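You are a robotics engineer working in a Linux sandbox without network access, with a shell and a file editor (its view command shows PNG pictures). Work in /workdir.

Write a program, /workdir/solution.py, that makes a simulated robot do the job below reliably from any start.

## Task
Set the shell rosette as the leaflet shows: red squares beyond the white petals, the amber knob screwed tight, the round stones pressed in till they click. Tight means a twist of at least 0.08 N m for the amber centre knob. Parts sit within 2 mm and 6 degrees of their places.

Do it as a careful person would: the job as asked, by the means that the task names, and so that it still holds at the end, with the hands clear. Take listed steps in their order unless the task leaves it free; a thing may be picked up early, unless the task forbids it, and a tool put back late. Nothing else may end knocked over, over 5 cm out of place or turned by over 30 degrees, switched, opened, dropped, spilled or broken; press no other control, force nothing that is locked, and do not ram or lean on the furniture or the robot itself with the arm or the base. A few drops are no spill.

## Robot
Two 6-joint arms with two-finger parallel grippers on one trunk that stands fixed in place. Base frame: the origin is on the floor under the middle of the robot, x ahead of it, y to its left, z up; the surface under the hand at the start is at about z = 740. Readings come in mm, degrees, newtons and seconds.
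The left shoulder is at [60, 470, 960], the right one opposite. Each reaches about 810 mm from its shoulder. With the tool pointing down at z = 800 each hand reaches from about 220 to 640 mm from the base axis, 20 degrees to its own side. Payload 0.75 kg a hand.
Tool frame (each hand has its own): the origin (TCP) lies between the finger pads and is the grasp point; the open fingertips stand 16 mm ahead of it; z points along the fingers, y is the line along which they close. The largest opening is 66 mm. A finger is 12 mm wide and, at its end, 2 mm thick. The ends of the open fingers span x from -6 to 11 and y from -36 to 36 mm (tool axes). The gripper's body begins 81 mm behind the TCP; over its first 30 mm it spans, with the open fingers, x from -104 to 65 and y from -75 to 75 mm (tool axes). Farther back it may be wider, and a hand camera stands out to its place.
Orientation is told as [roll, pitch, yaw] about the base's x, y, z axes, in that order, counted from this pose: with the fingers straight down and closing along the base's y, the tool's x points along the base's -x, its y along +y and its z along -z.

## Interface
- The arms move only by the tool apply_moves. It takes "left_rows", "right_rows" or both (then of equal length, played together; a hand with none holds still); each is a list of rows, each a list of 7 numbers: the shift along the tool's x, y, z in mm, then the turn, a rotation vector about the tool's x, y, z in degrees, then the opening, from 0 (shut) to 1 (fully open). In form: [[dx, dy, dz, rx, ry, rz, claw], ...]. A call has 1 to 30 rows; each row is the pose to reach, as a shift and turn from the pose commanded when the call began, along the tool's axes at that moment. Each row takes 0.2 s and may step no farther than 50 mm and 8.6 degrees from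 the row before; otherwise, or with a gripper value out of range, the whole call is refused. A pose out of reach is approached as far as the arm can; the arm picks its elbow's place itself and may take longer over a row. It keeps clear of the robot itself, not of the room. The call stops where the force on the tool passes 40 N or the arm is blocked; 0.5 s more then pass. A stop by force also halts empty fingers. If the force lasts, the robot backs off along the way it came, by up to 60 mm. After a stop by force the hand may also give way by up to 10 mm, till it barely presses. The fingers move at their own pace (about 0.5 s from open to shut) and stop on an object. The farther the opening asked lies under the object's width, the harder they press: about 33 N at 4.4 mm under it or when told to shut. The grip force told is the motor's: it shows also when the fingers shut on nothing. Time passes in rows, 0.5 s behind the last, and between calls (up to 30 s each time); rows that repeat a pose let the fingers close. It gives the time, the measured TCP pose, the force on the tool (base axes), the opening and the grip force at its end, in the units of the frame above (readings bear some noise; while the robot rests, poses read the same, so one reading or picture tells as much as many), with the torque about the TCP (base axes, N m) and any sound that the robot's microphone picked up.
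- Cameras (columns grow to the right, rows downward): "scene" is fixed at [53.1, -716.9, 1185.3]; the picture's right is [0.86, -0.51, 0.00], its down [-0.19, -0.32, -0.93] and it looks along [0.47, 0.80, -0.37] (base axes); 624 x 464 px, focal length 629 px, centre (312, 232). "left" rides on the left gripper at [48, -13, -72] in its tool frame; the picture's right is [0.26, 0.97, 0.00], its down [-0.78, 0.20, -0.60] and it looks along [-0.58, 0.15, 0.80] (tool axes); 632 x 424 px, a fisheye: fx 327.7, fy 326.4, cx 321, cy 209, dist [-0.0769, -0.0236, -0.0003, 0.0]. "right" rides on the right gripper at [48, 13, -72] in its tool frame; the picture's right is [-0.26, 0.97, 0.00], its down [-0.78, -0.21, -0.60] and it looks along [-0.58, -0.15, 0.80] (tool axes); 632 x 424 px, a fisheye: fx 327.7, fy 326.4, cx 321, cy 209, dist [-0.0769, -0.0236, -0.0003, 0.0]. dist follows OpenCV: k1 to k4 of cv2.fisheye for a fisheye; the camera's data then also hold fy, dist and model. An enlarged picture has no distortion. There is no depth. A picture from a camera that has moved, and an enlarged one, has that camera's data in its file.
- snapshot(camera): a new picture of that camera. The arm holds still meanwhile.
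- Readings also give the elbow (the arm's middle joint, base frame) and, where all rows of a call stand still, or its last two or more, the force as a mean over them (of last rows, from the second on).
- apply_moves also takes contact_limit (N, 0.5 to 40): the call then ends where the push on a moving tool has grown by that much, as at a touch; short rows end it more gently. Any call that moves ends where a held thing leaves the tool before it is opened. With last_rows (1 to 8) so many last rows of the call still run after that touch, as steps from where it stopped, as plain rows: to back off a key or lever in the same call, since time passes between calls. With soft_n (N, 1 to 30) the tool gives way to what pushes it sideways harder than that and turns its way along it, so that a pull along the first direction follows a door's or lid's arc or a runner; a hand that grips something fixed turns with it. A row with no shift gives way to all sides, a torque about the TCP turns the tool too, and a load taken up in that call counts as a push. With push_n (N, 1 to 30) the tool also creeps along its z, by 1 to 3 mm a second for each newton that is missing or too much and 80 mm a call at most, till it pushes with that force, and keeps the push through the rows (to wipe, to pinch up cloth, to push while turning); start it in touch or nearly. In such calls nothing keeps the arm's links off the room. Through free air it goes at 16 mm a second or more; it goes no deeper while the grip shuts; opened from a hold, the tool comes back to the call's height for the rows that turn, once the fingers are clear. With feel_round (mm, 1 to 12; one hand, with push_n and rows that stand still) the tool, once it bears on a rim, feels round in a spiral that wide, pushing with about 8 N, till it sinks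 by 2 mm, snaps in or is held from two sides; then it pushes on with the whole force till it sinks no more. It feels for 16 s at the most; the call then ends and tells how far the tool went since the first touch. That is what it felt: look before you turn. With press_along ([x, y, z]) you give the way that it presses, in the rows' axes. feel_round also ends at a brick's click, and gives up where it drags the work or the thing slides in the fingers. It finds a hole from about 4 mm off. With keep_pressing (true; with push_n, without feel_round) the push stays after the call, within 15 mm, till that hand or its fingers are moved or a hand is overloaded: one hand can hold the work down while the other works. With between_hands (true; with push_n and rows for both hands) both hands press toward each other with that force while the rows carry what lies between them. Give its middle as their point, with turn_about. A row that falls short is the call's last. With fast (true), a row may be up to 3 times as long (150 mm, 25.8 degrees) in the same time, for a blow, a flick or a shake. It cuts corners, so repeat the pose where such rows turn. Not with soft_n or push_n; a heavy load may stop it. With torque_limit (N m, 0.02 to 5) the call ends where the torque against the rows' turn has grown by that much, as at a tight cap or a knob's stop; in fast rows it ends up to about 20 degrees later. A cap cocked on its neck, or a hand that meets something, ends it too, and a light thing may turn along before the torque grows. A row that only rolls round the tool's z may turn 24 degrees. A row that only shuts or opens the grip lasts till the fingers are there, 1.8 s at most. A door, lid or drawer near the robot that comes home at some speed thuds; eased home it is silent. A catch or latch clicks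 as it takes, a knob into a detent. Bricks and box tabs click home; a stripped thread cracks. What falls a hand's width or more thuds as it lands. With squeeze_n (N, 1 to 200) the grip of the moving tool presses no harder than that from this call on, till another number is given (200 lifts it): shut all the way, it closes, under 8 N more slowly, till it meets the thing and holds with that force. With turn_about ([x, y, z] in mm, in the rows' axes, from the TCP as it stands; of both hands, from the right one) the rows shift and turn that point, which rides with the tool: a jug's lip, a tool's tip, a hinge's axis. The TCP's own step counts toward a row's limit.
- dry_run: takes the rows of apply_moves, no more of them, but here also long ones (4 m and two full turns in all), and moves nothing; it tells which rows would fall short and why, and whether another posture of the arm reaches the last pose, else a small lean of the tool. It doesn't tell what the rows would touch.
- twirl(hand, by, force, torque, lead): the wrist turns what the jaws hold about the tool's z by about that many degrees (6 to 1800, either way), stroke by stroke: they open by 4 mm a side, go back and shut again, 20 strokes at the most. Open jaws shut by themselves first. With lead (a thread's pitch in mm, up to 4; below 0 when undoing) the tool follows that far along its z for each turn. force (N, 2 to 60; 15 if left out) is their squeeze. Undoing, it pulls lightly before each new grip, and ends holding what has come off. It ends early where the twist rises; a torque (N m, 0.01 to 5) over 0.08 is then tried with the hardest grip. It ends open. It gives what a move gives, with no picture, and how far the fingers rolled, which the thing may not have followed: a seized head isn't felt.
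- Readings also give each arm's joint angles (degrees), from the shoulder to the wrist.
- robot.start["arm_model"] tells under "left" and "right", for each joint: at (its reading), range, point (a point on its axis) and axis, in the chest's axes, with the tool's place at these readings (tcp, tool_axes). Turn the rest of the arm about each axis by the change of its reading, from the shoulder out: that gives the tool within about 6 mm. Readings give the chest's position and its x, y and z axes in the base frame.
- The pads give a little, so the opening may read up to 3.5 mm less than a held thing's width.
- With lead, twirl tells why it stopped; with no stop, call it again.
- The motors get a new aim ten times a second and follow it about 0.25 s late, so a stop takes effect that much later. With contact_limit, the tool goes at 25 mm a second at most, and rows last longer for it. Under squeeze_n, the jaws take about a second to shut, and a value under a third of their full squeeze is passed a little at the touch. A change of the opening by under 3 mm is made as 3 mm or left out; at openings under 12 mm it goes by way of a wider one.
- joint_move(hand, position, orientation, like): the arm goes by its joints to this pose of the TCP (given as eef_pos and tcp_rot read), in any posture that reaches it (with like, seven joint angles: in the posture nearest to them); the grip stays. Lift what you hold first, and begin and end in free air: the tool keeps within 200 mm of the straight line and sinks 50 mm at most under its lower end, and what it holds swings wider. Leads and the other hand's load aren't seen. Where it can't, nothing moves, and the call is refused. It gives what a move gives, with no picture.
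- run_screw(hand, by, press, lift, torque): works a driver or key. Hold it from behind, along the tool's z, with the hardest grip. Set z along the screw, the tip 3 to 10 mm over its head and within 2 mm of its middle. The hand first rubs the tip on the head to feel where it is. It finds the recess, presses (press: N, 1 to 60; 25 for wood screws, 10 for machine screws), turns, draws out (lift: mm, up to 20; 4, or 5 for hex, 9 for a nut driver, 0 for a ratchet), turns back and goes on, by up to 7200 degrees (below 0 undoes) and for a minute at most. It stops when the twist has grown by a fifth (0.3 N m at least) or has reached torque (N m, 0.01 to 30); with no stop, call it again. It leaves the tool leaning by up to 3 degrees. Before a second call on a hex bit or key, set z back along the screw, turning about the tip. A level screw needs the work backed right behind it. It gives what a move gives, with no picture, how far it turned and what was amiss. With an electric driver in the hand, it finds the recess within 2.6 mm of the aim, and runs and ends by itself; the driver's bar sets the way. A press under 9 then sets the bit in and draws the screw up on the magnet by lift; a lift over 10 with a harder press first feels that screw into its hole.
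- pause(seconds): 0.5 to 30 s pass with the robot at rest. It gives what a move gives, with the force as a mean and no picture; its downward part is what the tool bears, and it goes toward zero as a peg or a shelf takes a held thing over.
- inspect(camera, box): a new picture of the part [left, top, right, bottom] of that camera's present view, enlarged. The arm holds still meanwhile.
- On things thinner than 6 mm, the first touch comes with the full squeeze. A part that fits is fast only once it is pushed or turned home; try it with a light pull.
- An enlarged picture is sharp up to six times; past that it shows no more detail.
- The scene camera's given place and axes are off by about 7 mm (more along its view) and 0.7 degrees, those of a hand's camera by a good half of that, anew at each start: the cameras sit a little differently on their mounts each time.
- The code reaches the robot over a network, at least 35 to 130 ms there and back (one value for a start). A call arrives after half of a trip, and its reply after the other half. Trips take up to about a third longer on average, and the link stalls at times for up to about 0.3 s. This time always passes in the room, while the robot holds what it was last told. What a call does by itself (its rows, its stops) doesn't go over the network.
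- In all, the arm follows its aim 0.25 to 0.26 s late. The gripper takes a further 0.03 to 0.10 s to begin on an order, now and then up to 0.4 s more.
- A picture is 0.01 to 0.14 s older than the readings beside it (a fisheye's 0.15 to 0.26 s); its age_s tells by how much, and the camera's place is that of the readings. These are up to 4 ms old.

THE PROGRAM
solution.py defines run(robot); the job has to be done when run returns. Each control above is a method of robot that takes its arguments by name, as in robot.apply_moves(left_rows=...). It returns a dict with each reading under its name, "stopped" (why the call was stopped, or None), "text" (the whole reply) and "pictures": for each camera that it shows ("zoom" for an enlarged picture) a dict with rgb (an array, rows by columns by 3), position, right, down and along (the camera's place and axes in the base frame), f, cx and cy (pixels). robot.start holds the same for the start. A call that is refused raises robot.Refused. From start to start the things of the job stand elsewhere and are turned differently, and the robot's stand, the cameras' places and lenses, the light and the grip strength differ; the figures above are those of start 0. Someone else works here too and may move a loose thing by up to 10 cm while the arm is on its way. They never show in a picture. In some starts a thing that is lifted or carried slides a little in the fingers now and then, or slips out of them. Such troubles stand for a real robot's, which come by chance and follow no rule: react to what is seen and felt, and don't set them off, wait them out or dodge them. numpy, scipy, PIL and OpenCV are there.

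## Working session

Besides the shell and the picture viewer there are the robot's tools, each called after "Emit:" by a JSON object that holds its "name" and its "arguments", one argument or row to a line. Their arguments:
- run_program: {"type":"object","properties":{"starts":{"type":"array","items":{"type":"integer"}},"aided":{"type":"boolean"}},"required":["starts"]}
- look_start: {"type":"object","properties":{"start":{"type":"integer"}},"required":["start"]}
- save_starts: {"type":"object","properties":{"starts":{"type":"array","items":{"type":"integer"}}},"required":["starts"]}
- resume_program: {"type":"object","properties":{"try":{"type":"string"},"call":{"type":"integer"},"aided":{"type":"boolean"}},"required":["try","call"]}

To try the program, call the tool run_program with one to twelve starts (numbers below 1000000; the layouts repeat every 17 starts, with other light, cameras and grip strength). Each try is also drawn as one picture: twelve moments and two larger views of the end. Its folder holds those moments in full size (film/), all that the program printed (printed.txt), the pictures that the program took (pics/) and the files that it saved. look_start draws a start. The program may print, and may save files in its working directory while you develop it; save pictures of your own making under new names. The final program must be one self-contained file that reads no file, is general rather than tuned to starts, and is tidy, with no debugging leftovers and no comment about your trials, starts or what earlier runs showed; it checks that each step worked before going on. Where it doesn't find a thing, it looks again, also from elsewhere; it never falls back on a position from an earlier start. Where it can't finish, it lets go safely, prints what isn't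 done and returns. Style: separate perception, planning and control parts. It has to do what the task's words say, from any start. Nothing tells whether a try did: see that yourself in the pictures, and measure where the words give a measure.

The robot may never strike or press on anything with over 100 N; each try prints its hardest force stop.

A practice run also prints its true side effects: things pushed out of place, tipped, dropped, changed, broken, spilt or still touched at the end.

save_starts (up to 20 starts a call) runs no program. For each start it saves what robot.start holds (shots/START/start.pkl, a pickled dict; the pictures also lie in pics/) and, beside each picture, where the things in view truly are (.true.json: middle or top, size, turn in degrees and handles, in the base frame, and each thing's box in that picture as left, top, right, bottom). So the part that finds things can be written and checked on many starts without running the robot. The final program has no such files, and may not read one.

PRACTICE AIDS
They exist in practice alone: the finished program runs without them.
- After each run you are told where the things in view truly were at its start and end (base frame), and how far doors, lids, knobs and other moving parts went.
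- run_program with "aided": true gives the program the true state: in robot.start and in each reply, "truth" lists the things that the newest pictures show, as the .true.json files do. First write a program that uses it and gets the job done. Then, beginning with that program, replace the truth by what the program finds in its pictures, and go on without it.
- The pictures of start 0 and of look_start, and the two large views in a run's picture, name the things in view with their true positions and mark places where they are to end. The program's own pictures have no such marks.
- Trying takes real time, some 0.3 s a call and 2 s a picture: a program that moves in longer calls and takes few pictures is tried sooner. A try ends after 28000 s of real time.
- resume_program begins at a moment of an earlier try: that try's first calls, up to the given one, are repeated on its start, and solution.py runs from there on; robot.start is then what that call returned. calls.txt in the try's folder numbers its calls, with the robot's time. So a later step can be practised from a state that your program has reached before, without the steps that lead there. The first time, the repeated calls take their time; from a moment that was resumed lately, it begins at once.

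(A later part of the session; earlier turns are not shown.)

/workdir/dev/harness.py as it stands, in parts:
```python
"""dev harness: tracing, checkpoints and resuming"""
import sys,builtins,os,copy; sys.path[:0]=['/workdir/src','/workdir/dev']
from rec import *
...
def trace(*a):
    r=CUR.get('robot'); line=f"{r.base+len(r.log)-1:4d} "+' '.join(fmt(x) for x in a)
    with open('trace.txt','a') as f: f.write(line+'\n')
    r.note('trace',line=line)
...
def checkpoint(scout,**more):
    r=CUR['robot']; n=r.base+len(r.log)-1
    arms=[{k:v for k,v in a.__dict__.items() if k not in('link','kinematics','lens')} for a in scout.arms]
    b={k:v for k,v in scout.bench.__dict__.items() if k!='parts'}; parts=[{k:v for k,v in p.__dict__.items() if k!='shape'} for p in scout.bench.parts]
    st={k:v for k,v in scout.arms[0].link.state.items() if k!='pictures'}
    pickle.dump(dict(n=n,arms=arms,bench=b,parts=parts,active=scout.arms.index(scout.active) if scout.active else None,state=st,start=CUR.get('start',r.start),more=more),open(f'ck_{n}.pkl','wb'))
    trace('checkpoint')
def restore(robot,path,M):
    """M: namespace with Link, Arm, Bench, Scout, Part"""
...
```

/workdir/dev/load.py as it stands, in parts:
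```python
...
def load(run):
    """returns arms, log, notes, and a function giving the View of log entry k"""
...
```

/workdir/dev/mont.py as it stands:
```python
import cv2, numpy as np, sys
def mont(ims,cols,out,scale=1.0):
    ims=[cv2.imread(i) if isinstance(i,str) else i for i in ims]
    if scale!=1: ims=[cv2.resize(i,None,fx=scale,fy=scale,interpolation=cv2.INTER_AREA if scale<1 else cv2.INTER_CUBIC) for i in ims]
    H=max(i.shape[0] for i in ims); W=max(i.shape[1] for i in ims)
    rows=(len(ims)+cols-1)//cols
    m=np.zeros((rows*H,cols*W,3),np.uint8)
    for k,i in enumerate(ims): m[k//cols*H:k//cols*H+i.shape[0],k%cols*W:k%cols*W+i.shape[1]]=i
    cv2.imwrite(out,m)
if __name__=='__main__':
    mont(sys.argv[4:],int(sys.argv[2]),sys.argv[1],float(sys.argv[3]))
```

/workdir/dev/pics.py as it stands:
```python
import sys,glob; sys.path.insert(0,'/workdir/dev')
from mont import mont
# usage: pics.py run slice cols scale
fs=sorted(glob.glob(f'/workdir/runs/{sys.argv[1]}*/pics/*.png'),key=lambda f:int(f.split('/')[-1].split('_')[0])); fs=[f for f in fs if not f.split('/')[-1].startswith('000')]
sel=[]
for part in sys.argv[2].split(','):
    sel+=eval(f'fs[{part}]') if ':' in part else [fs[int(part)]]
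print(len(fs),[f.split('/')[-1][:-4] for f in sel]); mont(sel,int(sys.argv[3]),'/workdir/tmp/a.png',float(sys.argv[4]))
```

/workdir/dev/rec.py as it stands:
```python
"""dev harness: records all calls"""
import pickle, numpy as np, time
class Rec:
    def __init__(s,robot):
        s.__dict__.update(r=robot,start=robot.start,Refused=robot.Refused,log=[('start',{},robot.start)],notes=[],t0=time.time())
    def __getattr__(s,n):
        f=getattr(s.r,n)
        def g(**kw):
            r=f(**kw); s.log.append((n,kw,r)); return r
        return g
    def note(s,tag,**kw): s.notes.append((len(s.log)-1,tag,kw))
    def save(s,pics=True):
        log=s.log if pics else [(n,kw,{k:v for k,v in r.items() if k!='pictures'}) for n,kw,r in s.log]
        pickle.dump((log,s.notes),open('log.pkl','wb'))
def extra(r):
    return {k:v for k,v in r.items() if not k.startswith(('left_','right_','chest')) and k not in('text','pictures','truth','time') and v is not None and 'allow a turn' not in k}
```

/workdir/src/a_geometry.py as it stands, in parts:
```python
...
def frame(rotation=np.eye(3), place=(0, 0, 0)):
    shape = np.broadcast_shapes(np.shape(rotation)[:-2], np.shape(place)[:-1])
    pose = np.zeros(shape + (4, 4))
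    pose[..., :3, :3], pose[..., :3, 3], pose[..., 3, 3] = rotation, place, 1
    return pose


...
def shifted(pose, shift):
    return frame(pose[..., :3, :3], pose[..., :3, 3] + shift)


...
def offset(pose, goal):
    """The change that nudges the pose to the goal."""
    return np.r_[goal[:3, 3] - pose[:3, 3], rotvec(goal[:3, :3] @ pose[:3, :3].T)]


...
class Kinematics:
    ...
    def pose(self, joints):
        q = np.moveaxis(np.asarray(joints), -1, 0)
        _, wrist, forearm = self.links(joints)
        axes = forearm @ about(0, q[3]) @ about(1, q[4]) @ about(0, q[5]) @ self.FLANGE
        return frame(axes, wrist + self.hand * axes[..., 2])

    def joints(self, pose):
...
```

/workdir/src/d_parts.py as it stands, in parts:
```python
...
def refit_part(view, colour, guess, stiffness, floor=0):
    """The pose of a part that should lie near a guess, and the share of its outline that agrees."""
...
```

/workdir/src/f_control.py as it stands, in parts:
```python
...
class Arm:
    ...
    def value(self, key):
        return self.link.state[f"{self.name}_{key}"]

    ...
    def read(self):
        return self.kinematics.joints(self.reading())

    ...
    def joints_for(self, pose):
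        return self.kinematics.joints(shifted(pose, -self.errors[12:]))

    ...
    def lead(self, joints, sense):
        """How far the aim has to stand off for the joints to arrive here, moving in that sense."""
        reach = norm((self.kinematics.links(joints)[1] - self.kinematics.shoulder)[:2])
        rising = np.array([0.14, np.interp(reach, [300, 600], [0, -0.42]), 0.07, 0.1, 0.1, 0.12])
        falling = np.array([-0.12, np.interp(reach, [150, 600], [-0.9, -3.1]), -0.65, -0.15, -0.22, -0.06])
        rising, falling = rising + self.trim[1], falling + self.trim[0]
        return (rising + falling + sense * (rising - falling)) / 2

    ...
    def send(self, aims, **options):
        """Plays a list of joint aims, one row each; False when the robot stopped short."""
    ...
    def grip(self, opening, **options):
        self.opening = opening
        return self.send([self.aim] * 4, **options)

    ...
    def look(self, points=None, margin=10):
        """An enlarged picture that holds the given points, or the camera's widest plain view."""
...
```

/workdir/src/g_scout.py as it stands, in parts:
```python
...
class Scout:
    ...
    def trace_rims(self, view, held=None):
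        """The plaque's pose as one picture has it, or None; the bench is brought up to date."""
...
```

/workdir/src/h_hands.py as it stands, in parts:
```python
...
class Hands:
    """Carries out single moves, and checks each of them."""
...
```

```bash
cd /workdir; python3 dev/pics.py 016 -4: 2 1.2; tail -5 runs/016_start5/calls.txt; python3 - <<'E'
import pickle
log,notes=pickle.load(open('/workdir/runs/016_start5/log.pkl','rb'))
for n,kw,r in log[-4:]:
    print(n,{k:v for k,v in kw.items() if 'rows' not in k}); print(r['text'][:900] if n=='twirl' else (r.get('left_joint angles'),r.get('left_eef_pos'),r.get("left joints allow a turn about the tool's z of")))
    if 'truth' in r: print([t for t in r['truth'] if 'knob' in str(t)])
E
```

```text
9 ['145_zoom', '157_zoom', '172_zoom', '175_zoom']
137 302.1 s apply_moves
138 303.4 s apply_moves
139 303.5 s inspect
140 338.6 s twirl
141 338.7 s inspect
apply_moves {}
([40.7, 48.3, 0.0, 64.9, -3.3, 65.4, -8.8], [479.9, 122.9, 798.0], [160.0, -180.0])
[]
inspect {'camera': 'left', 'box': [162, 3, 467, 309]}
(None, None, None)
[]
twirl {'hand': 'left', 'by': 360, 'lead': 1.0, 'torque': 0.08}
time: 338.6
left_eef_pos: [479.1, 121.2, 799.0]
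left_tcp_rot: [-4.4, 1.6, 141.3]
left_ft_force: [7.4, -4.2, 1.5]
left_moment: [0.01, 0.33, 0.03]
left_finger_gap: 27.3
left_grasp_force: 12.3
left_joint angles: [41.4, 48.4, 0.0, 64.4, -4.9, 65.8, -175.4]
left_elbow: [258.0, 295.2, 1114.9]
right_eef_pos: [294.4, -477.9, 929.0]
right_tcp_rot: [0.2, -2.8, 8.4]
right_ft_force: [1.2, -1.4, -0.4]
right_moment: [0.01, -0.01, -0.03]
right_finger_gap: 66.0
right_grasp_force: 0.1
right_joint angles: [-2.5, -19.3, 0.0, 135.9, 0.8, 60.7, -11.3]
right_elbow: [17.1, -468.0, 1263.2]
chest position: [-0.1, 0.1, 960.0]
chest axes: [[1.0, 0.0, 0.0], [0.0, 1.0, 0.0], [0.0, 0.0, 1.0]]
fingers rolled: 143.0
strokes: 5
stopped: the arm has no room for the strokes
[]
inspect {'camera': 'left', 'box': [164, 16, 448, 300]}
(None, None, None)
[]
```

View /workdir/tmp/a.png

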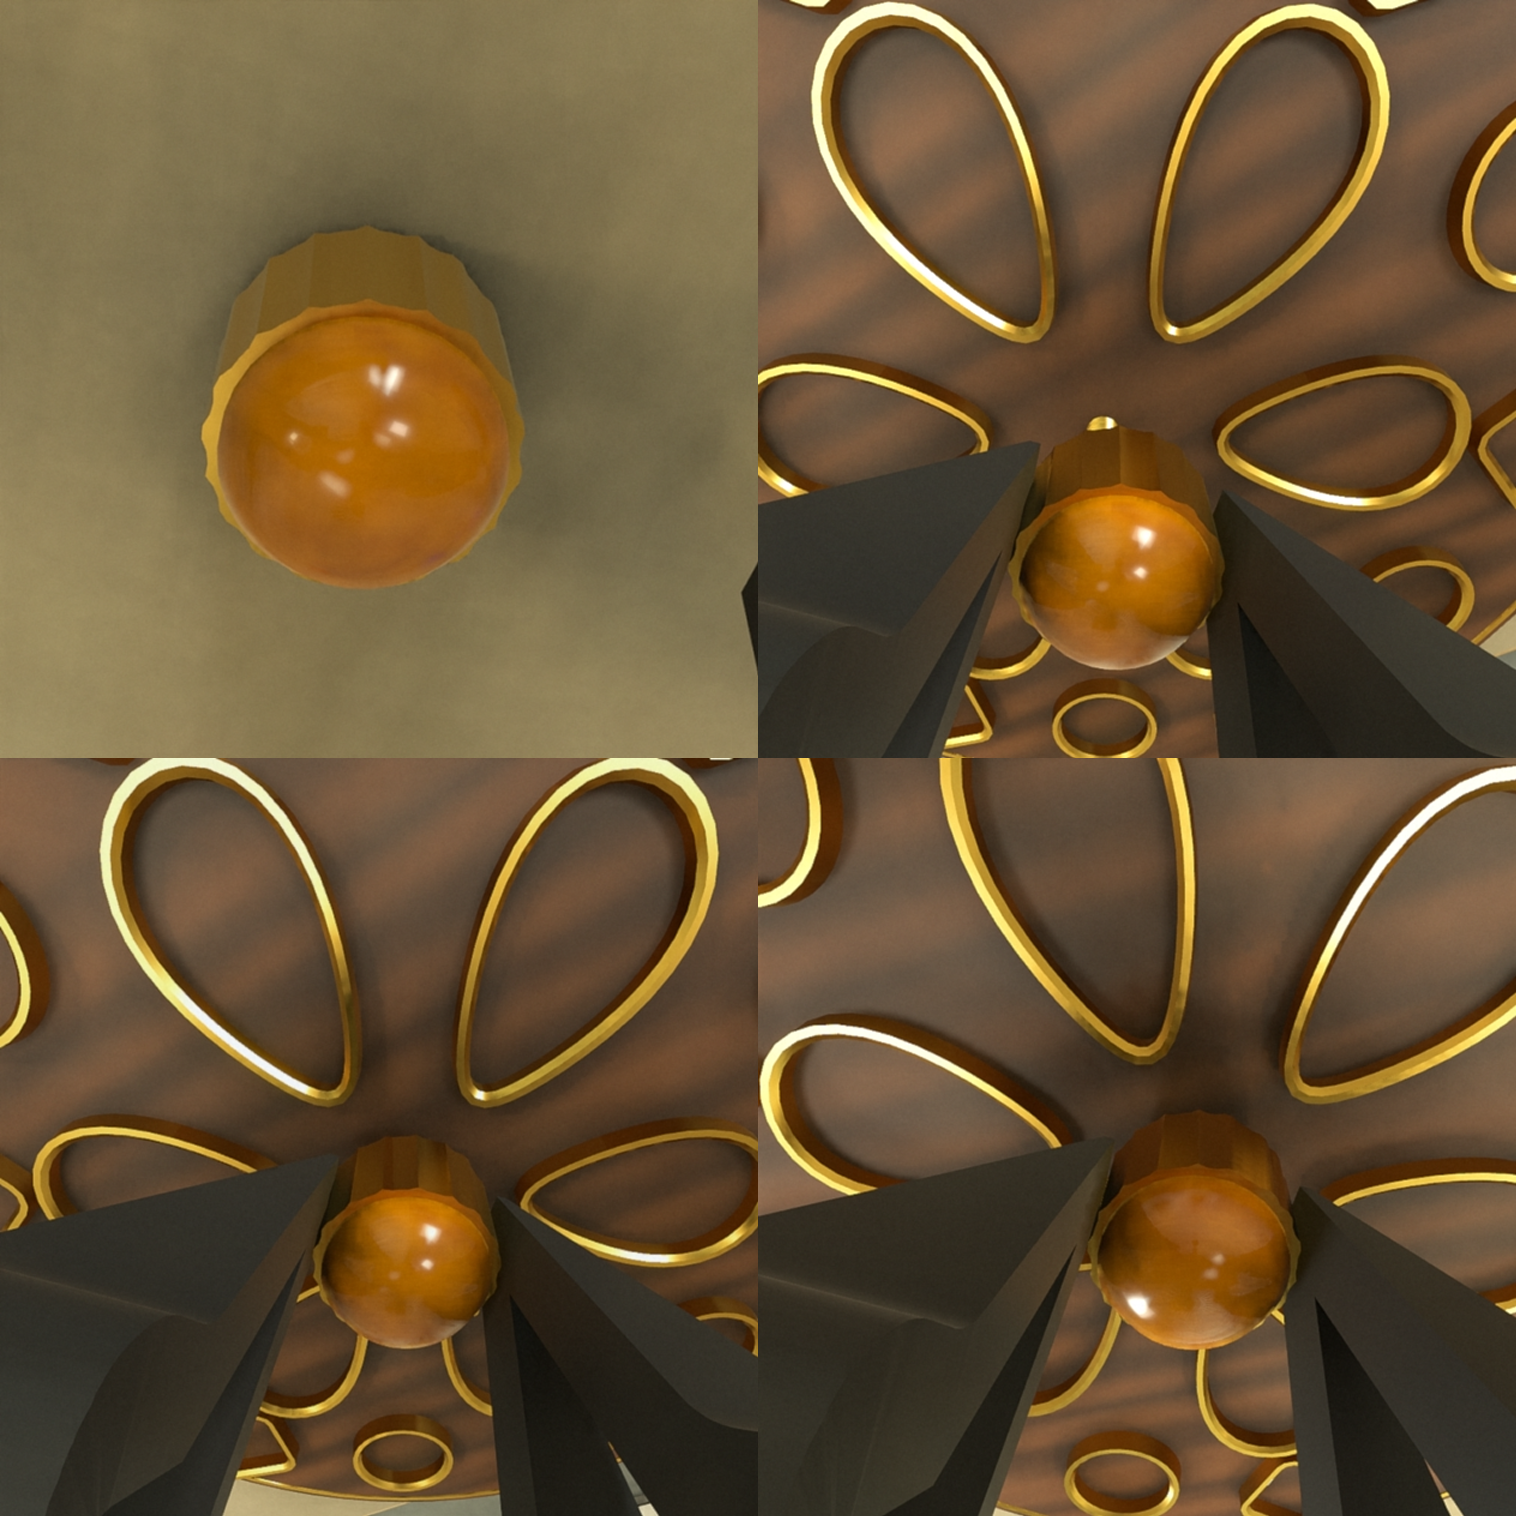

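```bash
cd /workdir; cat > solution.py <<'E'
import sys; sys.path[:0]=['/workdir/src','/workdir/dev']
from harness import *
from h_hands import *
def run(robot):
  robot,S,more=restore(robot,'/workdir/runs/016_start5/ck_138.pkl',globals())
  try:
    H=Hands(S); bench=S.bench; arm=S.arms[0]; tool=more['tool']; P0=bench.plaque
    def rep(*a): trace(*a,arm.joints()[5],arm.pose()[:3,3]-tool[:3,3],arm.value('ft_force'),round(arm.value('moment')[2]*1000),arm.gap(),extra(arm.link.state))
    def aim(d,roll):
        q=arm.joints_for(shifted(tool,d*EZ)); q[5]=roll; return q-arm.errors[:6]+arm.lead(q,arm.sense)
    def roll(d,to,**kw):
        a=aim(d,to); n=int(abs(a[5]-arm.aim[5])/20)+1
        return arm.send(list(np.linspace(arm.aim,a,n+1)[1:])+[a],**kw)
    def see():
        v=arm.look(put(bench.plaque,CUBE*[50,50,10])); pl=S.trace_rims(v,put(bench.plaque,KNOB.corners))
        if pl is None: trace('no plaque'); return
        g=pl@frame(place=[0,0,-5+see.h]); p,sh=refit_part(v,'amber',g,np.diag([.3,.3,.01,4,4,4]),pl[2,3]); see.h=(inv(pl)@p)[2,3]+5
        trace('see',offset(P0,pl),'knob',(inv(pl)@p)[:3,3]+[0,0,5],sh)
    see.h=6.4
    see()
    for r in (40,90,150): roll(3,r); rep('turn')
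    for k in range(4):
        see()
        arm.grip(38); roll(see.h,-150); arm.grip(0); rep('back')
        for r in (-50,50,150):
            ok=roll(see.h-3,r,torque_limit=0.3); rep('turn')
            if not ok: break
        if not ok: break
    see()
  finally: robot.save(); print(open('trace.txt').read())
E
```

```text
(no output)
```

Emit:
{"name": "resume_program", "arguments": {
  "try": "016_start5",
  "call": 138,
  "aided": true
}}

```text
start 5: the program crashed; ended at 304 s after 2 calls; force stops 0; side effects: ro boss is still touched; picture: runs/017_start5/film.png
truly, at the start (base frame, mm): round plaque middle [480.0, 127.0, 764.0], turned -90.0 degrees; white shell petal middle [455.0, 376.0, 757.0], turned 55.0 degrees; red square stone middle [519.0, -145.0, 757.0], turned 8.0 degrees; pink shell petal middle [359.0, 319.0, 757.0], turned -100.0 degrees; blue square stone middle [440.0, -74.0, 757.0], turned 56.0 degrees; white shell petal middle [360.0, 390.0, 757.0], turned 144.0 degrees; red square stone middle [399.0, -170.0, 757.0], turned -31.0 degrees; pink shell petal middle [552.0, 335.0, 757.0], turned -144.0 degrees; blue square stone middle [556.0, -65.0, 757.0], turned -150.0 degrees; white shell petal middle [613.0, 355.0, 747.0], turned 88.0 degrees; red square stone middle [555.0, -175.0, 757.0], turned 123.0 degrees; pink shell petal middle [465.0, 307.0, 757.0], turned 175.0 degrees; blue square stone middle [460.0, -26.0, 757.0], turned -28.0 degrees; teal round stone middle [265.0, 299.0, 747.0], turned 27.0 degrees; teal round stone middle [267.0, 217.0, 747.0], turned 124.0 degrees; teal round stone middle [269.0, 171.0, 752.0], turned 177.0 degrees
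truly, at the end (base frame, mm): round plaque middle [480.0, 127.0, 764.0], turned -90.0 degrees; white shell petal middle [455.0, 376.0, 757.0], turned 55.0 degrees; red square stone middle [519.0, -145.0, 757.0], turned 8.0 degrees; pink shell petal middle [359.0, 319.0, 757.0], turned -100.0 degrees; blue square stone middle [440.0, -74.0, 757.0], turned 56.0 degrees; white shell petal middle [360.0, 390.0, 757.0], turned 144.0 degrees; red square stone middle [399.0, -170.0, 757.0], turned -31.0 degrees; pink shell petal middle [552.0, 335.0, 757.0], turned -144.0 degrees; blue square stone middle [556.0, -65.0, 757.0], turned -150.0 degrees; white shell petal middle [613.0, 355.0, 747.0], turned 88.0 degrees; pink shell petal middle [465.0, 307.0, 757.0], turned 175.0 degrees; blue square stone middle [460.0, -26.0, 757.0], turned -28.0 degrees; teal round stone middle [265.0, 299.0, 747.0], turned 27.0 degrees; teal round stone middle [267.0, 217.0, 747.0], turned 124.0 degrees; teal round stone middle [269.0, 171.0, 751.0], turned 177.0 degrees; teal round stone middle [311.0, 143.0, 757.0], turned 30.0 degrees
resumed; drift 0.20000000000004547
 139 see [0.4 -0.3 -0.2 0.1 0.1 0.1] knob [-0.0 -0.0 6.9] 0.75

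Traceback (most recent call last):
  File "solution.py", line 21, in run
    for r in (40,90,150): roll(3,r); rep('turn')
                          ~~~~^^^^^
  File "solution.py", line 13, in roll
    return arm.send(list(np.linspace(arm.aim,a,n+1)[1:])+[a],**kw)
           ~~~~~~~~^^^^^^^^^^^^^^^^^^^^^^^^^^^^^^^^^^^^^^^^^^^^^^^
  File "/workdir/src/f_control.py", line 90, in send
    reply = self.link.call("apply_moves", **{self.name + "_rows": rows.tolist()}, **options)
  File "/workdir/src/f_control.py", line 14, in call
    reply = getattr(self.robot, name)(**arguments)
  File "/workdir/dev/rec.py", line 9, in g
    r=f(**kw); s.log.append((n,kw,r)); return r
Refused: row 1 steps farther than a row can; nothing moved
```

```bash
cd /workdir; sed -i 's|arm.aim\[5\])/20)+1|arm.aim[5])/8)+1|' solution.py; cat > dev/short.py <<'E'
E
rm dev/short.py
```

```text
(no output)
```

Emit:
{"name": "resume_program", "arguments": {
  "try": "016_start5",
  "call": 138,
  "aided": true
}}

```text
start 5: the program ran to its end; ended at 405 s after 41 calls; force stops 0; side effects: ro boss is still touched; picture: runs/018_start5/film.png
truly, at the start (base frame, mm): round plaque middle [480.0, 127.0, 764.0], turned -90.0 degrees; white shell petal middle [455.0, 376.0, 757.0], turned 55.0 degrees; red square stone middle [519.0, -145.0, 757.0], turned 8.0 degrees; pink shell petal middle [359.0, 319.0, 757.0], turned -100.0 degrees; blue square stone middle [440.0, -74.0, 757.0], turned 56.0 degrees; white shell petal middle [360.0, 390.0, 757.0], turned 144.0 degrees; red square stone middle [399.0, -170.0, 757.0], turned -31.0 degrees; pink shell petal middle [552.0, 335.0, 757.0], turned -144.0 degrees; blue square stone middle [556.0, -65.0, 757.0], turned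 -150.0 degrees; white shell petal middle [613.0, 355.0, 747.0], turned 88.0 degrees; red square stone middle [555.0, -175.0, 757.0], turned 123.0 degrees; pink shell petal middle [465.0, 307.0, 757.0], turned 175.0 degrees; blue square stone middle [460.0, -26.0, 757.0], turned -28.0 degrees; teal round stone middle [265.0, 299.0, 747.0], turned 27.0 degrees; teal round stone middle [267.0, 217.0, 747.0], turned 124.0 degrees; teal round stone middle [269.0, 171.0, 752.0], turned 177.0 degrees
truly, at the end (base frame, mm): round plaque middle [479.0, 129.0, 764.0], turned -90.0 degrees; white shell petal middle [455.0, 376.0, 757.0], turned 55.0 degrees; red square stone middle [519.0, -145.0, 757.0], turned 8.0 degrees; pink shell petal middle [359.0, 319.0, 757.0], turned -100.0 degrees; blue square stone middle [440.0, -74.0, 757.0], turned 56.0 degrees; white shell petal middle [360.0, 390.0, 757.0], turned 144.0 degrees; red square stone middle [399.0, -170.0, 757.0], turned -31.0 degrees; pink shell petal middle [552.0, 335.0, 757.0], turned -144.0 degrees; blue square stone middle [556.0, -65.0, 757.0], turned -150.0 degrees; white shell petal middle [613.0, 355.0, 747.0], turned 88.0 degrees; red square stone middle [555.0, -175.0, 757.0], turned 123.0 degrees; pink shell petal middle [465.0, 307.0, 757.0], turned 175.0 degrees; blue square stone middle [460.0, -26.0, 757.0], turned -28.0 degrees; teal round stone middle [265.0, 299.0, 747.0], turned 27.0 degrees; teal round stone middle [267.0, 217.0, 747.0], turned 124.0 degrees; teal round stone middle [269.0, 171.0, 751.0], turned 177.0 degrees
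resumed; drift 0.20000000000004547
 139 see [0.4 -0.3 -0.2 0.1 0.1 0.1] knob [-0.0 0.0 6.9] 0.76
 140 turn 39.73 [1.2 -1.2 6.1] [-3.6 2.4 7.4] 40 26.40 {}
 141 turn 89.47 [1.4 -1.2 6.0] [0.5 -0.7 6.4] 100 26.40 {}
 142 turn 149.36 [1.5 -1.4 5.8] [-8.1 6.5 3.9] 60 26.40 {}
 143 see [0.1 -0.3 0.0 -0.0 -0.0 0.1] knob [-0.1 -0.0 6.3] 0.72
 148 back -149.83 [0.6 0.1 4.5] [-4.6 3.6 2.2] -30 26.10 {}
 149 turn -50.43 [2.1 -0.5 4.3] [4.4 -3.2 2.5] 130 26.10 {}
 150 turn 49.57 [0.3 -2.4 3.9] [6.4 -6.2 5.4] 30 26.40 {}
 151 turn 150.00 [-1.1 -0.6 3.5] [-7.6 3.7 5.9] 30 26.40 {}
 152 see [-0.7 0.3 0.2 -0.1 0.0 -0.0] knob [0.1 -0.0 5.6] 0.62
 157 back -150.09 [-0.4 0.8 1.6] [-8.7 6.4 1.1] -20 27.00 {}
 158 turn -50.09 [1.2 0.2 1.2] [0.5 -1.9 1.8] 30 27.00 {}
 159 turn 49.58 [-0.8 -1.7 0.8] [9.6 -8.5 7.9] 130 27.00 {}
 160 turn 149.37 [-1.9 0.2 0.7] [-5.1 3.5 6.5] 50 27.00 {}
 161 see [-1.2 1.1 0.2 -0.1 0.0 0.1] knob [0.1 -0.0 4.8] 0.62
 166 back -149.64 [-0.5 0.8 -0.0] [-4.7 3.5 0.7] -100 26.40 {}
 167 turn -50.16 [0.7 0.4 -0.3] [-3.9 2.4 1.3] 50 26.40 {}
 168 turn 49.73 [-0.3 -0.6 -0.6] [-0.5 -0.3 4.4] 50 26.40 {}
 169 turn 149.40 [-1.1 0.6 -0.9] [-10.4 9.2 3.1] 80 26.40 {}
 170 see [-1.3 1.7 0.2 -0.1 0.0 -0.0] knob [0.3 0.1 4.2] 0.56
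 175 back -149.78 [-0.2 0.9 -0.6] [-7.7 6.8 -0.5] -60 26.40 {}
 176 turn -50.13 [-0.1 0.8 -0.9] [-10.5 10.2 0.9] -20 26.40 {}
 177 turn 49.53 [0.1 0.8 -1.0] [-9.3 7.5 0.4] 60 26.40 {}
 178 turn 150.01 [0.2 0.7 -1.3] [-0.5 0.1 2.7] 50 26.40 {}
 179 see [-1.1 1.9 0.2 -0.1 -0.0 -0.1] knob [-0.0 -0.1 3.0] 0.42
```

```bash
cd /workdir; cat > solution.py <<'E'
import sys; sys.path[:0]=['/workdir/src','/workdir/dev']
from harness import *
from h_hands import *
def run(robot):
  robot,S,more=restore(robot,'/workdir/runs/016_start5/ck_138.pkl',globals())
  try:
    H=Hands(S); bench=S.bench; arm=S.arms[0]; tool=more['tool']; P0=bench.plaque
    def rep(*a): trace(*a,arm.joints()[5],arm.pose()[:3,3]-tool[:3,3],arm.value('ft_force'),round(arm.value('moment')[2]*1000),arm.gap(),extra(arm.link.state).get('stopped'),extra(arm.link.state).get('heard'))
    def aim(d,roll):
        q=arm.joints_for(shifted(tool,d*EZ)); q[5]=roll; return q-arm.errors[:6]+arm.lead(q,0)
    def roll(d,to,**kw):
        a=aim(d,to); n=int(abs(a[5]-arm.aim[5])/8)+1
        return arm.send(list(np.linspace(arm.aim,a,n+1)[1:])+[a],**kw)
    def see():
        v=arm.look(put(bench.plaque,CUBE*[50,50,10])); pl=S.trace_rims(v,put(bench.plaque,KNOB.corners))
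        if pl is None: trace('no plaque'); return
        g=pl@frame(place=[0,0,-5+see.h]); p,sh=refit_part(v,'amber',g,np.diag([.3,.3,.01,4,4,4]),pl[2,3]); see.h=(inv(pl)@p)[2,3]+5
        trace('see',offset(P0,pl),'knob',(inv(pl)@p)[:3,3]+[0,0,5],sh)
    see.h=6.4
    roll(3,150); rep('turn')
    for k in range(11):
        arm.grip(38); see(); roll(4,-150); arm.grip(0); rep('back')
        if k==6: checkpoint(S,tool=tool,h=see.h)
        ok=roll(4,150,torque_limit=0.12); rep('turn')
        if not ok: break
    checkpoint(S,tool=tool,h=see.h)
    see()
  finally: robot.save(); print(open('trace.txt').read())
E
```

```text
(no output)
```

Emit:
{"name": "resume_program", "arguments": {
  "try": "016_start5",
  "call": 138,
  "aided": true
}}

```text
start 5: the program ran to its end; ended at 490 s after 73 calls; force stops 0; side effects: ro boss is still touched; picture: runs/019_start5/film.png
truly, at the start (base frame, mm): round plaque middle [480.0, 127.0, 764.0], turned -90.0 degrees; white shell petal middle [455.0, 376.0, 757.0], turned 55.0 degrees; red square stone middle [519.0, -145.0, 757.0], turned 8.0 degrees; pink shell petal middle [359.0, 319.0, 757.0], turned -100.0 degrees; blue square stone middle [440.0, -74.0, 757.0], turned 56.0 degrees; white shell petal middle [360.0, 390.0, 757.0], turned 144.0 degrees; red square stone middle [399.0, -170.0, 757.0], turned -31.0 degrees; pink shell petal middle [552.0, 335.0, 757.0], turned -144.0 degrees; blue square stone middle [556.0, -65.0, 757.0], turned -150.0 degrees; white shell petal middle [613.0, 355.0, 747.0], turned 88.0 degrees; red square stone middle [555.0, -175.0, 757.0], turned 123.0 degrees; pink shell petal middle [465.0, 307.0, 757.0], turned 175.0 degrees; blue square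 stone middle [460.0, -26.0, 757.0], turned -28.0 degrees; teal round stone middle [265.0, 299.0, 747.0], turned 27.0 degrees; teal round stone middle [267.0, 217.0, 747.0], turned 124.0 degrees; teal round stone middle [269.0, 171.0, 752.0], turned 177.0 degrees
truly, at the end (base frame, mm): round plaque middle [480.0, 126.0, 764.0], turned 106.0 degrees; white shell petal middle [455.0, 376.0, 757.0], turned 55.0 degrees; red square stone middle [519.0, -145.0, 757.0], turned 8.0 degrees; pink shell petal middle [359.0, 319.0, 757.0], turned -100.0 degrees; blue square stone middle [440.0, -74.0, 757.0], turned 56.0 degrees; white shell petal middle [360.0, 390.0, 757.0], turned 144.0 degrees; red square stone middle [399.0, -170.0, 757.0], turned -31.0 degrees; pink shell petal middle [552.0, 335.0, 757.0], turned -144.0 degrees; white shell petal middle [613.0, 355.0, 747.0], turned 88.0 degrees; pink shell petal middle [465.0, 307.0, 757.0], turned 175.0 degrees; blue square stone middle [460.0, -26.0, 757.0], turned -28.0 degrees; teal round stone middle [265.0, 299.0, 747.0], turned 27.0 degrees; teal round stone middle [267.0, 217.0, 747.0], turned 124.0 degrees; teal round stone middle [269.0, 171.0, 751.0], turned 177.0 degrees; teal round stone middle [311.0, 143.0, 757.0], turned 30.0 degrees; teal round stone middle [290.0, 70.0, 757.0], turned 45.0 degrees
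resumed; drift 0.20000000000004547
 140 turn 149.15 [1.5 -1.5 5.9] [-8.2 8.2 -1.4] 70 26.40 None None
 142 see [0.0 -0.0 0.2 -0.1 0.0 0.0] knob [-0.1 -0.0 6.3] 0.68
 146 back -150.08 [1.0 -0.7 4.1] [3.7 -3.5 0.2] 40 26.40 None None
 149 turn 149.53 [-0.4 -1.7 4.8] [4.9 -4.3 -0.2] -10 26.40 None None
 151 no plaque
 155 back -149.97 [0.7 -2.0 5.7] [3.3 -3.0 -0.1] 40 27.00 None None
 158 turn 149.78 [0.2 -0.9 5.3] [3.5 -3.9 0.1] 60 27.00 None None
 160 no plaque
 164 back -150.19 [0.7 -1.9 6.5] [-2.8 3.8 0.1] -50 26.40 None None
 167 turn 149.74 [0.5 -1.3 6.0] [-11.0 8.3 -1.0] 50 26.40 None None
 169 no plaque
 173 back -150.03 [-0.1 -1.2 6.6] [4.3 -5.2 0.8] -30 26.40 None None
 176 turn 149.62 [0.4 -1.6 6.2] [0.8 -1.6 -0.5] 80 26.40 None None
 178 no plaque
 182 back -150.01 [0.5 -1.7 6.0] [-8.6 8.1 -0.8] -30 26.70 None None
 185 turn 149.82 [0.3 -1.5 5.3] [-7.3 5.1 -1.4] 50 26.70 None None
 187 no plaque
 191 back -150.08 [0.5 -1.8 5.6] [3.0 -4.0 0.5] 30 26.40 None None
 194 turn 149.56 [0.3 -2.1 5.8] [-7.1 4.3 -0.5] 20 26.10 None None
 196 see [-1.6 -1.0 0.3 -0.0 -0.0 11.0] knob [-0.1 -0.1 1.7] 0.51
 200 back -150.31 [0.3 -2.4 5.5] [6.6 -5.9 1.6] 20 26.40 None None
 200 checkpoint
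 203 turn 149.69 [-0.0 -1.2 5.4] [-13.6 10.6 1.4] 10 26.40 None None
 205 see [-1.4 0.1 0.1 -0.0 -0.0 9.9] knob [-0.1 -0.1 0.9] 0.52
 209 back -150.20 [-0.2 -1.9 5.3] [-6.9 5.9 -0.4] 10 26.70 None None
 210 turn -58.28 [-0.0 -1.6 5.3] [3.9 -3.7 1.7] -140 26.40 stopped in row 13 (left hand): the torque grew by the amount asked; the commanded pose is now the measured one None
 210 checkpoint
 211 see [0.1 -0.2 0.1 -0.0 0.1 15.8] knob [-0.1 0.0 0.9] 0.61
```

```bash
cd /workdir; python3 dev/pics.py 019 0: 3 0.7; cat runs/019_start5/calls.txt | tail -3
```

```text
9 ['177_zoom', '187_zoom', '198_zoom', '208_zoom', '218_zoom', '228_zoom', '238_zoom', '248_zoom', '254_zoom']
209 486.2 s apply_moves
210 490.0 s apply_moves
211 490.1 s inspect
```

View /workdir/tmp/a.png

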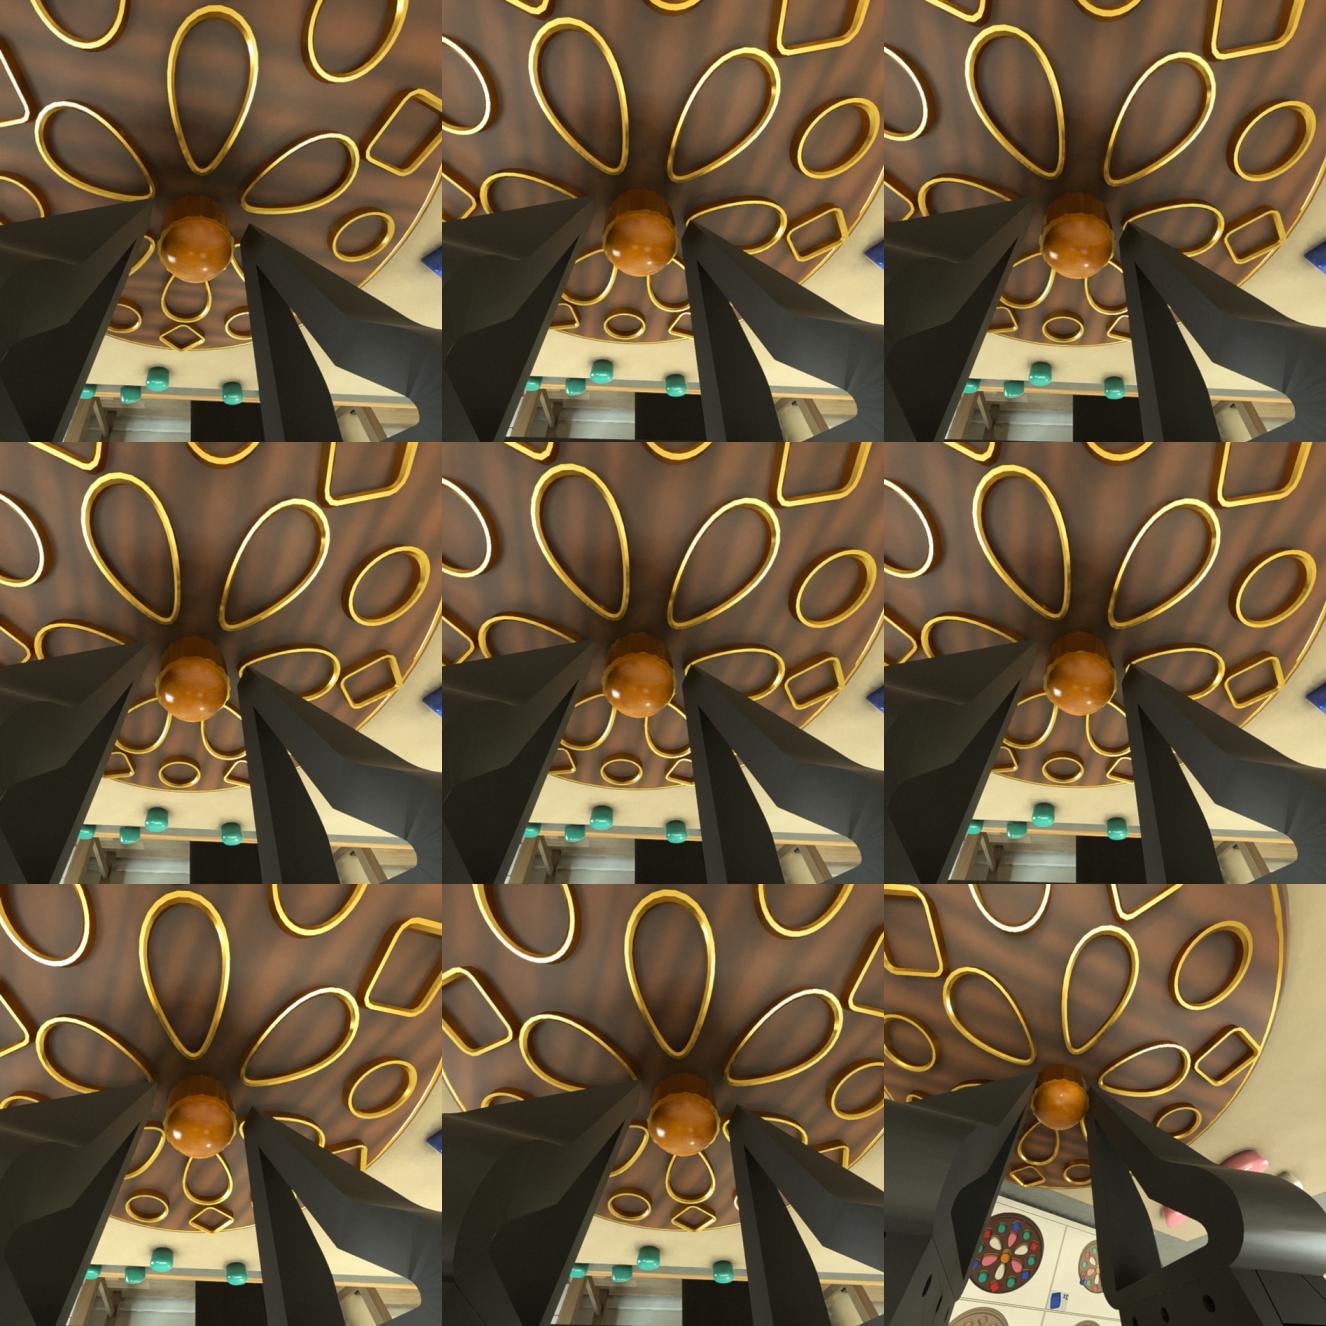

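```bash
cd /workdir; cat > solution.py <<'E'
import sys; sys.path[:0]=['/workdir/src','/workdir/dev']
from harness import *
from h_hands import *
def run(robot):
  robot,S,more=restore(robot,'/workdir/runs/019_start5/ck_200.pkl',globals())
  try:
    H=Hands(S); bench=S.bench; arm=S.arms[0]; tool=more['tool']; P0=bench.plaque
    def rep(*a): trace(*a,arm.joints()[5],'lag',arm.aim[5]-arm.read()[5],arm.pose()[:3,3]-tool[:3,3],arm.value('ft_force')[2],round(arm.value('moment')[2]*1000),arm.gap(),extra(arm.link.state).get('stopped') or '',extra(arm.link.state).get('heard') or '')
    def aim(d,roll):
        q=arm.joints_for(shifted(tool,d*EZ)); q[5]=roll; return q-arm.errors[:6]+arm.lead(q,0)
    def roll(d,to,rest=1,**kw):
        a=aim(d,to); n=int(abs(a[5]-arm.aim[5])/8)+1
        return arm.send(list(np.linspace(arm.aim,a,n+1)[1:])+[a]*rest,**kw)
    def see():
        v=arm.look(put(bench.plaque,CUBE*[50,50,10])); pl=S.trace_rims(v,put(bench.plaque,KNOB.corners))
        if pl is None: trace('no plaque'); return
        g=pl@frame(place=[0,0,-5+see.h]); p,sh=refit_part(v,'amber',g,np.diag([.3,.3,.01,4,4,4]),pl[2,3]); see.h=(inv(pl)@p)[2,3]+5
        trace('see',offset(P0,pl),'knob',(inv(pl)@p)[:3,3]+[0,0,5],sh)
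    see.h=1.7
    roll(-4,-150); rep('push'); roll(-4,150); rep('turn'); roll(3,150); arm.grip(38); see(); roll(4,-150); arm.grip(0); roll(-8,-150); rep('push')
    checkpoint(S,tool=tool,h=see.h)
    for k in range(1,24):
        roll(-8,-150+5*k,3); rep('step')
        if k%4==0: see()
  finally: robot.save(); print(open('trace.txt').read())
E
```

```text
(no output)
```

Emit:
{"name": "resume_program", "arguments": {
  "try": "019_start5",
  "call": 200,
  "aided": true
}}

```text
start 5: the program ran to its end; ended at 524 s after 40 calls; force stops 0; side effects: ro boss is still touched; picture: runs/020_start5/film.png
truly, at the start (base frame, mm): round plaque middle [480.0, 127.0, 764.0], turned -90.0 degrees; white shell petal middle [455.0, 376.0, 757.0], turned 55.0 degrees; red square stone middle [519.0, -145.0, 757.0], turned 8.0 degrees; pink shell petal middle [359.0, 319.0, 757.0], turned -100.0 degrees; blue square stone middle [440.0, -74.0, 757.0], turned 56.0 degrees; white shell petal middle [360.0, 390.0, 757.0], turned 144.0 degrees; red square stone middle [399.0, -170.0, 757.0], turned -31.0 degrees; pink shell petal middle [552.0, 335.0, 757.0], turned -144.0 degrees; blue square stone middle [556.0, -65.0, 757.0], turned -150.0 degrees; white shell petal middle [613.0, 355.0, 747.0], turned 88.0 degrees; red square stone middle [555.0, -175.0, 757.0], turned 123.0 degrees; pink shell petal middle [465.0, 307.0, 757.0], turned 175.0 degrees; blue square stone middle [460.0, -26.0, 757.0], turned -28.0 degrees; teal round stone middle [265.0, 299.0, 747.0], turned 27.0 degrees; teal round stone middle [267.0, 217.0, 747.0], turned 124.0 degrees; teal round stone middle [269.0, 171.0, 752.0], turned 177.0 degrees
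truly, at the end (base frame, mm): round plaque middle [491.0, 125.0, 764.0], turned 160.0 degrees; white shell petal middle [456.0, 376.0, 757.0], turned 55.0 degrees; red square stone middle [520.0, -145.0, 757.0], turned 8.0 degrees; pink shell petal middle [360.0, 319.0, 757.0], turned -100.0 degrees; blue square stone middle [441.0, -74.0, 757.0], turned 56.0 degrees; white shell petal middle [361.0, 390.0, 757.0], turned 144.0 degrees; red square stone middle [400.0, -170.0, 757.0], turned -31.0 degrees; pink shell petal middle [553.0, 335.0, 757.0], turned -144.0 degrees; white shell petal middle [613.0, 355.0, 747.0], turned 88.0 degrees; pink shell petal middle [466.0, 307.0, 757.0], turned 175.0 degrees; blue square stone middle [461.0, -26.0, 757.0], turned -28.0 degrees; teal round stone middle [265.0, 299.0, 747.0], turned 27.0 degrees; teal round stone middle [267.0, 217.0, 747.0], turned 124.0 degrees; teal round stone middle [269.0, 171.0, 751.0], turned 176.0 degrees; teal round stone middle [312.0, 143.0, 757.0], turned 30.0 degrees; teal round stone middle [291.0, 70.0, 757.0], turned 45.0 degrees
resumed; drift 0.19999999999998863
 201 push -150.30 lag 0.19 [0.6 -2.6 5.2] 8.50 40 26.40  
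 204 turn 149.81 lag 0.08 [1.8 -3.1 4.3] 4.90 50 26.40  
 207 see [0.5 0.4 0.3 -0.0 -0.0 -0.1] knob [-0.0 0.0 0.9] 0.50
 212 push -150.31 lag 0.20 [1.7 -3.1 6.2] 12.40 50 26.70  
 212 checkpoint
 213 step -145.30 lag 0.19 [1.7 -3.1 6.2] 9.10 50 26.70  
 214 step -140.47 lag 0.36 [1.8 -3.3 6.0] 13.60 80 26.70  
 215 step -135.48 lag 0.36 [1.8 -4.3 5.8] 13.10 70 26.40  
 216 step -130.62 lag 0.50 [1.6 -4.3 5.8] 7.10 110 26.40  
 217 see [2.2 -0.5 0.0 0.0 0.1 -0.3] knob [0.1 -0.0 0.8] 0.58
 218 step -126.20 lag 1.08 [1.6 -4.6 5.8] 9.80 250 26.40  
 219 step -121.17 lag 1.05 [1.5 -4.8 5.7] 12.20 250 26.40  
 220 step -115.97 lag 0.86 [1.3 -4.9 5.6] 7.20 130 26.40  
 221 step -111.27 lag 1.16 [1.2 -5.0 5.3] 11.10 300 26.40  
 222 see [2.6 -0.6 -0.2 -0.0 0.0 -0.3] knob [0.1 0.0 0.6] 0.55
 223 step -106.45 lag 1.33 [0.6 -5.6 5.1] 10.10 350 26.40  
 224 step -100.75 lag 0.64 [-0.4 -6.7 4.8] 12.60 210 25.80  
 225 step -96.37 lag 1.26 [-1.2 -7.4 4.8] 10.50 300 25.80  
 226 step -91.38 lag 1.27 [-1.9 -7.9 4.7] 7.30 300 25.50  
 227 see [3.0 -0.4 -0.1 -0.0 0.1 -0.3] knob [-0.0 0.0 0.9] 0.55
 228 step -85.73 lag 0.61 [-2.8 -8.6 4.6] 9.00 130 24.30  
 229 step -80.59 lag 0.47 [-3.5 -8.9 4.6] 8.60 160 23.70  
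 230 step -76.95 lag 1.83 [-5.6 -10.7 4.8] 9.90 510 18.90  
 231 step -70.39 lag -0.11 [-6.5 -11.7 4.9] 0.30 0 0.00 stopped in row 4 (left hand): the held thing left the tool; the commanded pose is now the measured one 
 232 see [10.9 -0.4 0.1 -0.0 0.1 -0.6] knob [0.0 0.0 0.9] 0
 233 step -65.61 lag 0.49 [-6.0 -11.2 4.7] 9.10 60 0.00  
 234 step -60.58 lag 0.46 [-5.9 -11.0 4.6] 9.80 40 0.00  
 235 step -55.57 lag 0.45 [-5.9 -10.7 4.5] 9.80 50 0.00  
 236 step -50.46 lag 0.34 [-5.9 -10.3 4.5] 8.10 80 0.00  
 237 see [12.4 -0.4 0.1 0.0 0.1 -0.5] knob [0.0 0.0 0.9] 0
 238 step -45.36 lag 0.24 [-6.1 -10.1 4.4] 10.10 50 0.00  
 239 step -40.62 lag 0.50 [-6.2 -9.9 4.4] 9.40 70 0.00  
 240 step -35.21 lag 0.09 [-6.5 -9.6 4.1] 7.20 50 0.00
```

```bash
cd /workdir; python3 - <<'E'
import pickle,numpy as np
np.set_printoptions(precision=2,suppress=True,linewidth=170)
D=pickle.load(open('runs/013_start5/D.pkl','rb'))
for tag,aim,q,t,P,A in D: print(f'{tag:10s} {t:6.1f}',q-aim,P[:3,3]-D[0][4][:3,3])
E
```

```text
ramp 2 1    272.4 [ 0.19  0.92 -0.68  0.15  0.77 -0.05] [0. 0. 0.]
ramp 2 1    274.9 [ 0.35  0.77 -1.1   0.12  0.91  0.05] [ 2.3 -0.3  3.5]
ramp 2 1    277.4 [ 0.2   0.33 -0.21  0.14  0.37  0.07] [ 0.3 -0.2  3.3]
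ramp 2 1    279.9 [ 0.35  0.51 -0.37  0.04  0.33  0.04] [1.4 0.2 2.3]
ramp 2 1    282.4 [ 0.09  0.72 -0.72  0.22  0.6   0.04] [ 0.3 -1.4  2.1]
ramp 2 1    284.9 [ 0.11  0.54 -0.35  0.05  0.29 -0.09] [-0.2 -1.4  2. ]
ramp 2 8    290.2 [ 0.22  0.24  0.42  0.13 -0.06 -0.03] [-0.6  0.9  1. ]
ramp 2 8    295.5 [ 0.24  0.4   0.09  0.13  0.1  -0.01] [0.  0.5 1.1]
ramp 2 8    300.8 [ 0.13  0.73 -0.26  0.15  0.02 -0.02] [ 0.2 -1.1 -0.3]
ramp 2 8    306.1 [ 0.14  0.49 -0.18  0.11  0.38 -0.09] [-0.6 -0.3  1.6]
ramp 2 8    311.4 [ 0.16  0.25 -0.1   0.14  0.34  0.03] [-0.2 -0.3  3.5]
ramp 2 8    316.7 [0.16 0.13 0.13 0.04 0.22 0.05] [-0.7 -0.2  3.5]
ramp 10 1   322.4 [ 0.13  0.27  0.59  0.14 -0.27 -0.04] [-1.4  0.4 -0.2]
ramp 10 1   328.1 [ 0.1   0.1   0.55  0.07 -0.28 -0.14] [-1.3 -0.3  1.6]
ramp 10 1   333.9 [ 0.23  0.28  0.09 -0.04 -0.    0.04] [ 0.  -0.4  2.3]
ramp 10 1   339.5 [ 0.08  0.33  0.21  0.26 -0.03 -0.11] [-0.8 -0.3  1.2]
ramp 10 1   345.2 [ 0.3   0.11  0.75  0.07 -0.48  0.05] [-0.2  1.2  0.6]
ramp 10 1   350.9 [ 0.24  0.45  0.   -0.04 -0.1   0.04] [ 0.3 -0.6  1. ]
still       351.8 [ 0.23  0.43  0.13 -0.04 -0.21  0.13] [ 0.1 -0.5  0.6]
still       352.7 [ 0.21  0.54  0.04 -0.06 -0.13  0.12] [-0.1 -0.6  0. ]
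still       353.5 [ 0.21  0.51  0.16 -0.05 -0.21  0.1 ] [-0.3 -0.5 -0.3]
still       354.4 [ 0.22  0.5   0.24 -0.05 -0.29  0.11] [-0.3 -0.3 -0.6]
still       355.2 [ 0.22  0.55  0.2  -0.07 -0.2   0.12] [-0.5 -0.2 -0.9]
still       356.1 [ 0.21  0.55  0.24 -0.07 -0.24  0.11] [-0.6 -0.2 -1.1]
still       356.9 [ 0.11  0.59  0.19  0.14 -0.19 -0.05] [-0.8 -0.4 -1.2]
still       357.8 [ 0.1   0.58  0.24  0.14 -0.23 -0.06] [-0.9 -0.4 -1.4]
jm          359.6 [ 0.23  0.35 -0.13  0.05  0.26 -0.08] [ 0.2 -0.2  2.7]
jm          361.5 [ 0.15  0.23 -0.01  0.27  0.2  -0.02] [ 0.1 -0.2  3.3]
jm          363.3 [ 0.22  0.47 -0.48  0.12  0.6  -0.  ] [ 0.5 -0.3  3.3]
jm          365.2 [ 0.2   0.34 -0.21  0.15  0.37 -0.03] [ 0.3 -0.2  3.2]
jm          367.1 [ 0.19  0.21  0.08  0.07  0.09 -0.02] [-0.1 -0.3  3. ]
jm          368.9 [0.25 0.21 0.09 0.06 0.07 0.03] [0.3 0.1 2.9]
pause       370.6 [ 0.15  0.28  0.26  0.15 -0.05 -0.01] [-0.6  0.   1.4]
pause       372.2 [ 0.13  0.34  0.28  0.13 -0.03 -0.03] [-1.   0.   0.7]
pause       373.8 [ 0.13  0.36  0.34  0.12 -0.01 -0.02] [-1.3  0.3  0.2]
pause       375.5 [ 0.12  0.36  0.44  0.12 -0.11 -0.04] [-1.5  0.3 -0.3]
pause       377.1 [ 0.11  0.45  0.37  0.1  -0.03 -0.04] [-1.7  0.3 -0.8]
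pause       378.8 [ 0.1   0.45  0.43  0.1  -0.1   0.05] [-1.8  0.3 -1.1]
limit       382.9 [ 0.26  0.05  0.89  0.12 -0.26  0.09] [-1.3  2.   0.4]
limit       387.1 [ 0.21 -0.04  1.21  0.14 -0.58  0.02] [-1.8  1.9 -0.3]
limit       391.2 [ 0.22  0.28  0.85  0.08 -0.25  0.05] [-1.9  1.9 -1.6]
limit       395.4 [0.15 0.51 0.06 0.09 0.21 0.12] [-1.   0.2  0.2]
limit       399.6 [ 0.04  0.21  0.51  0.2  -0.42 -0.14] [-1.1 -0.8  0.8]
limit       403.7 [ 0.22  0.36  0.31 -0.03 -0.31  0.11] [-0.2 -0.3  0.4]
```

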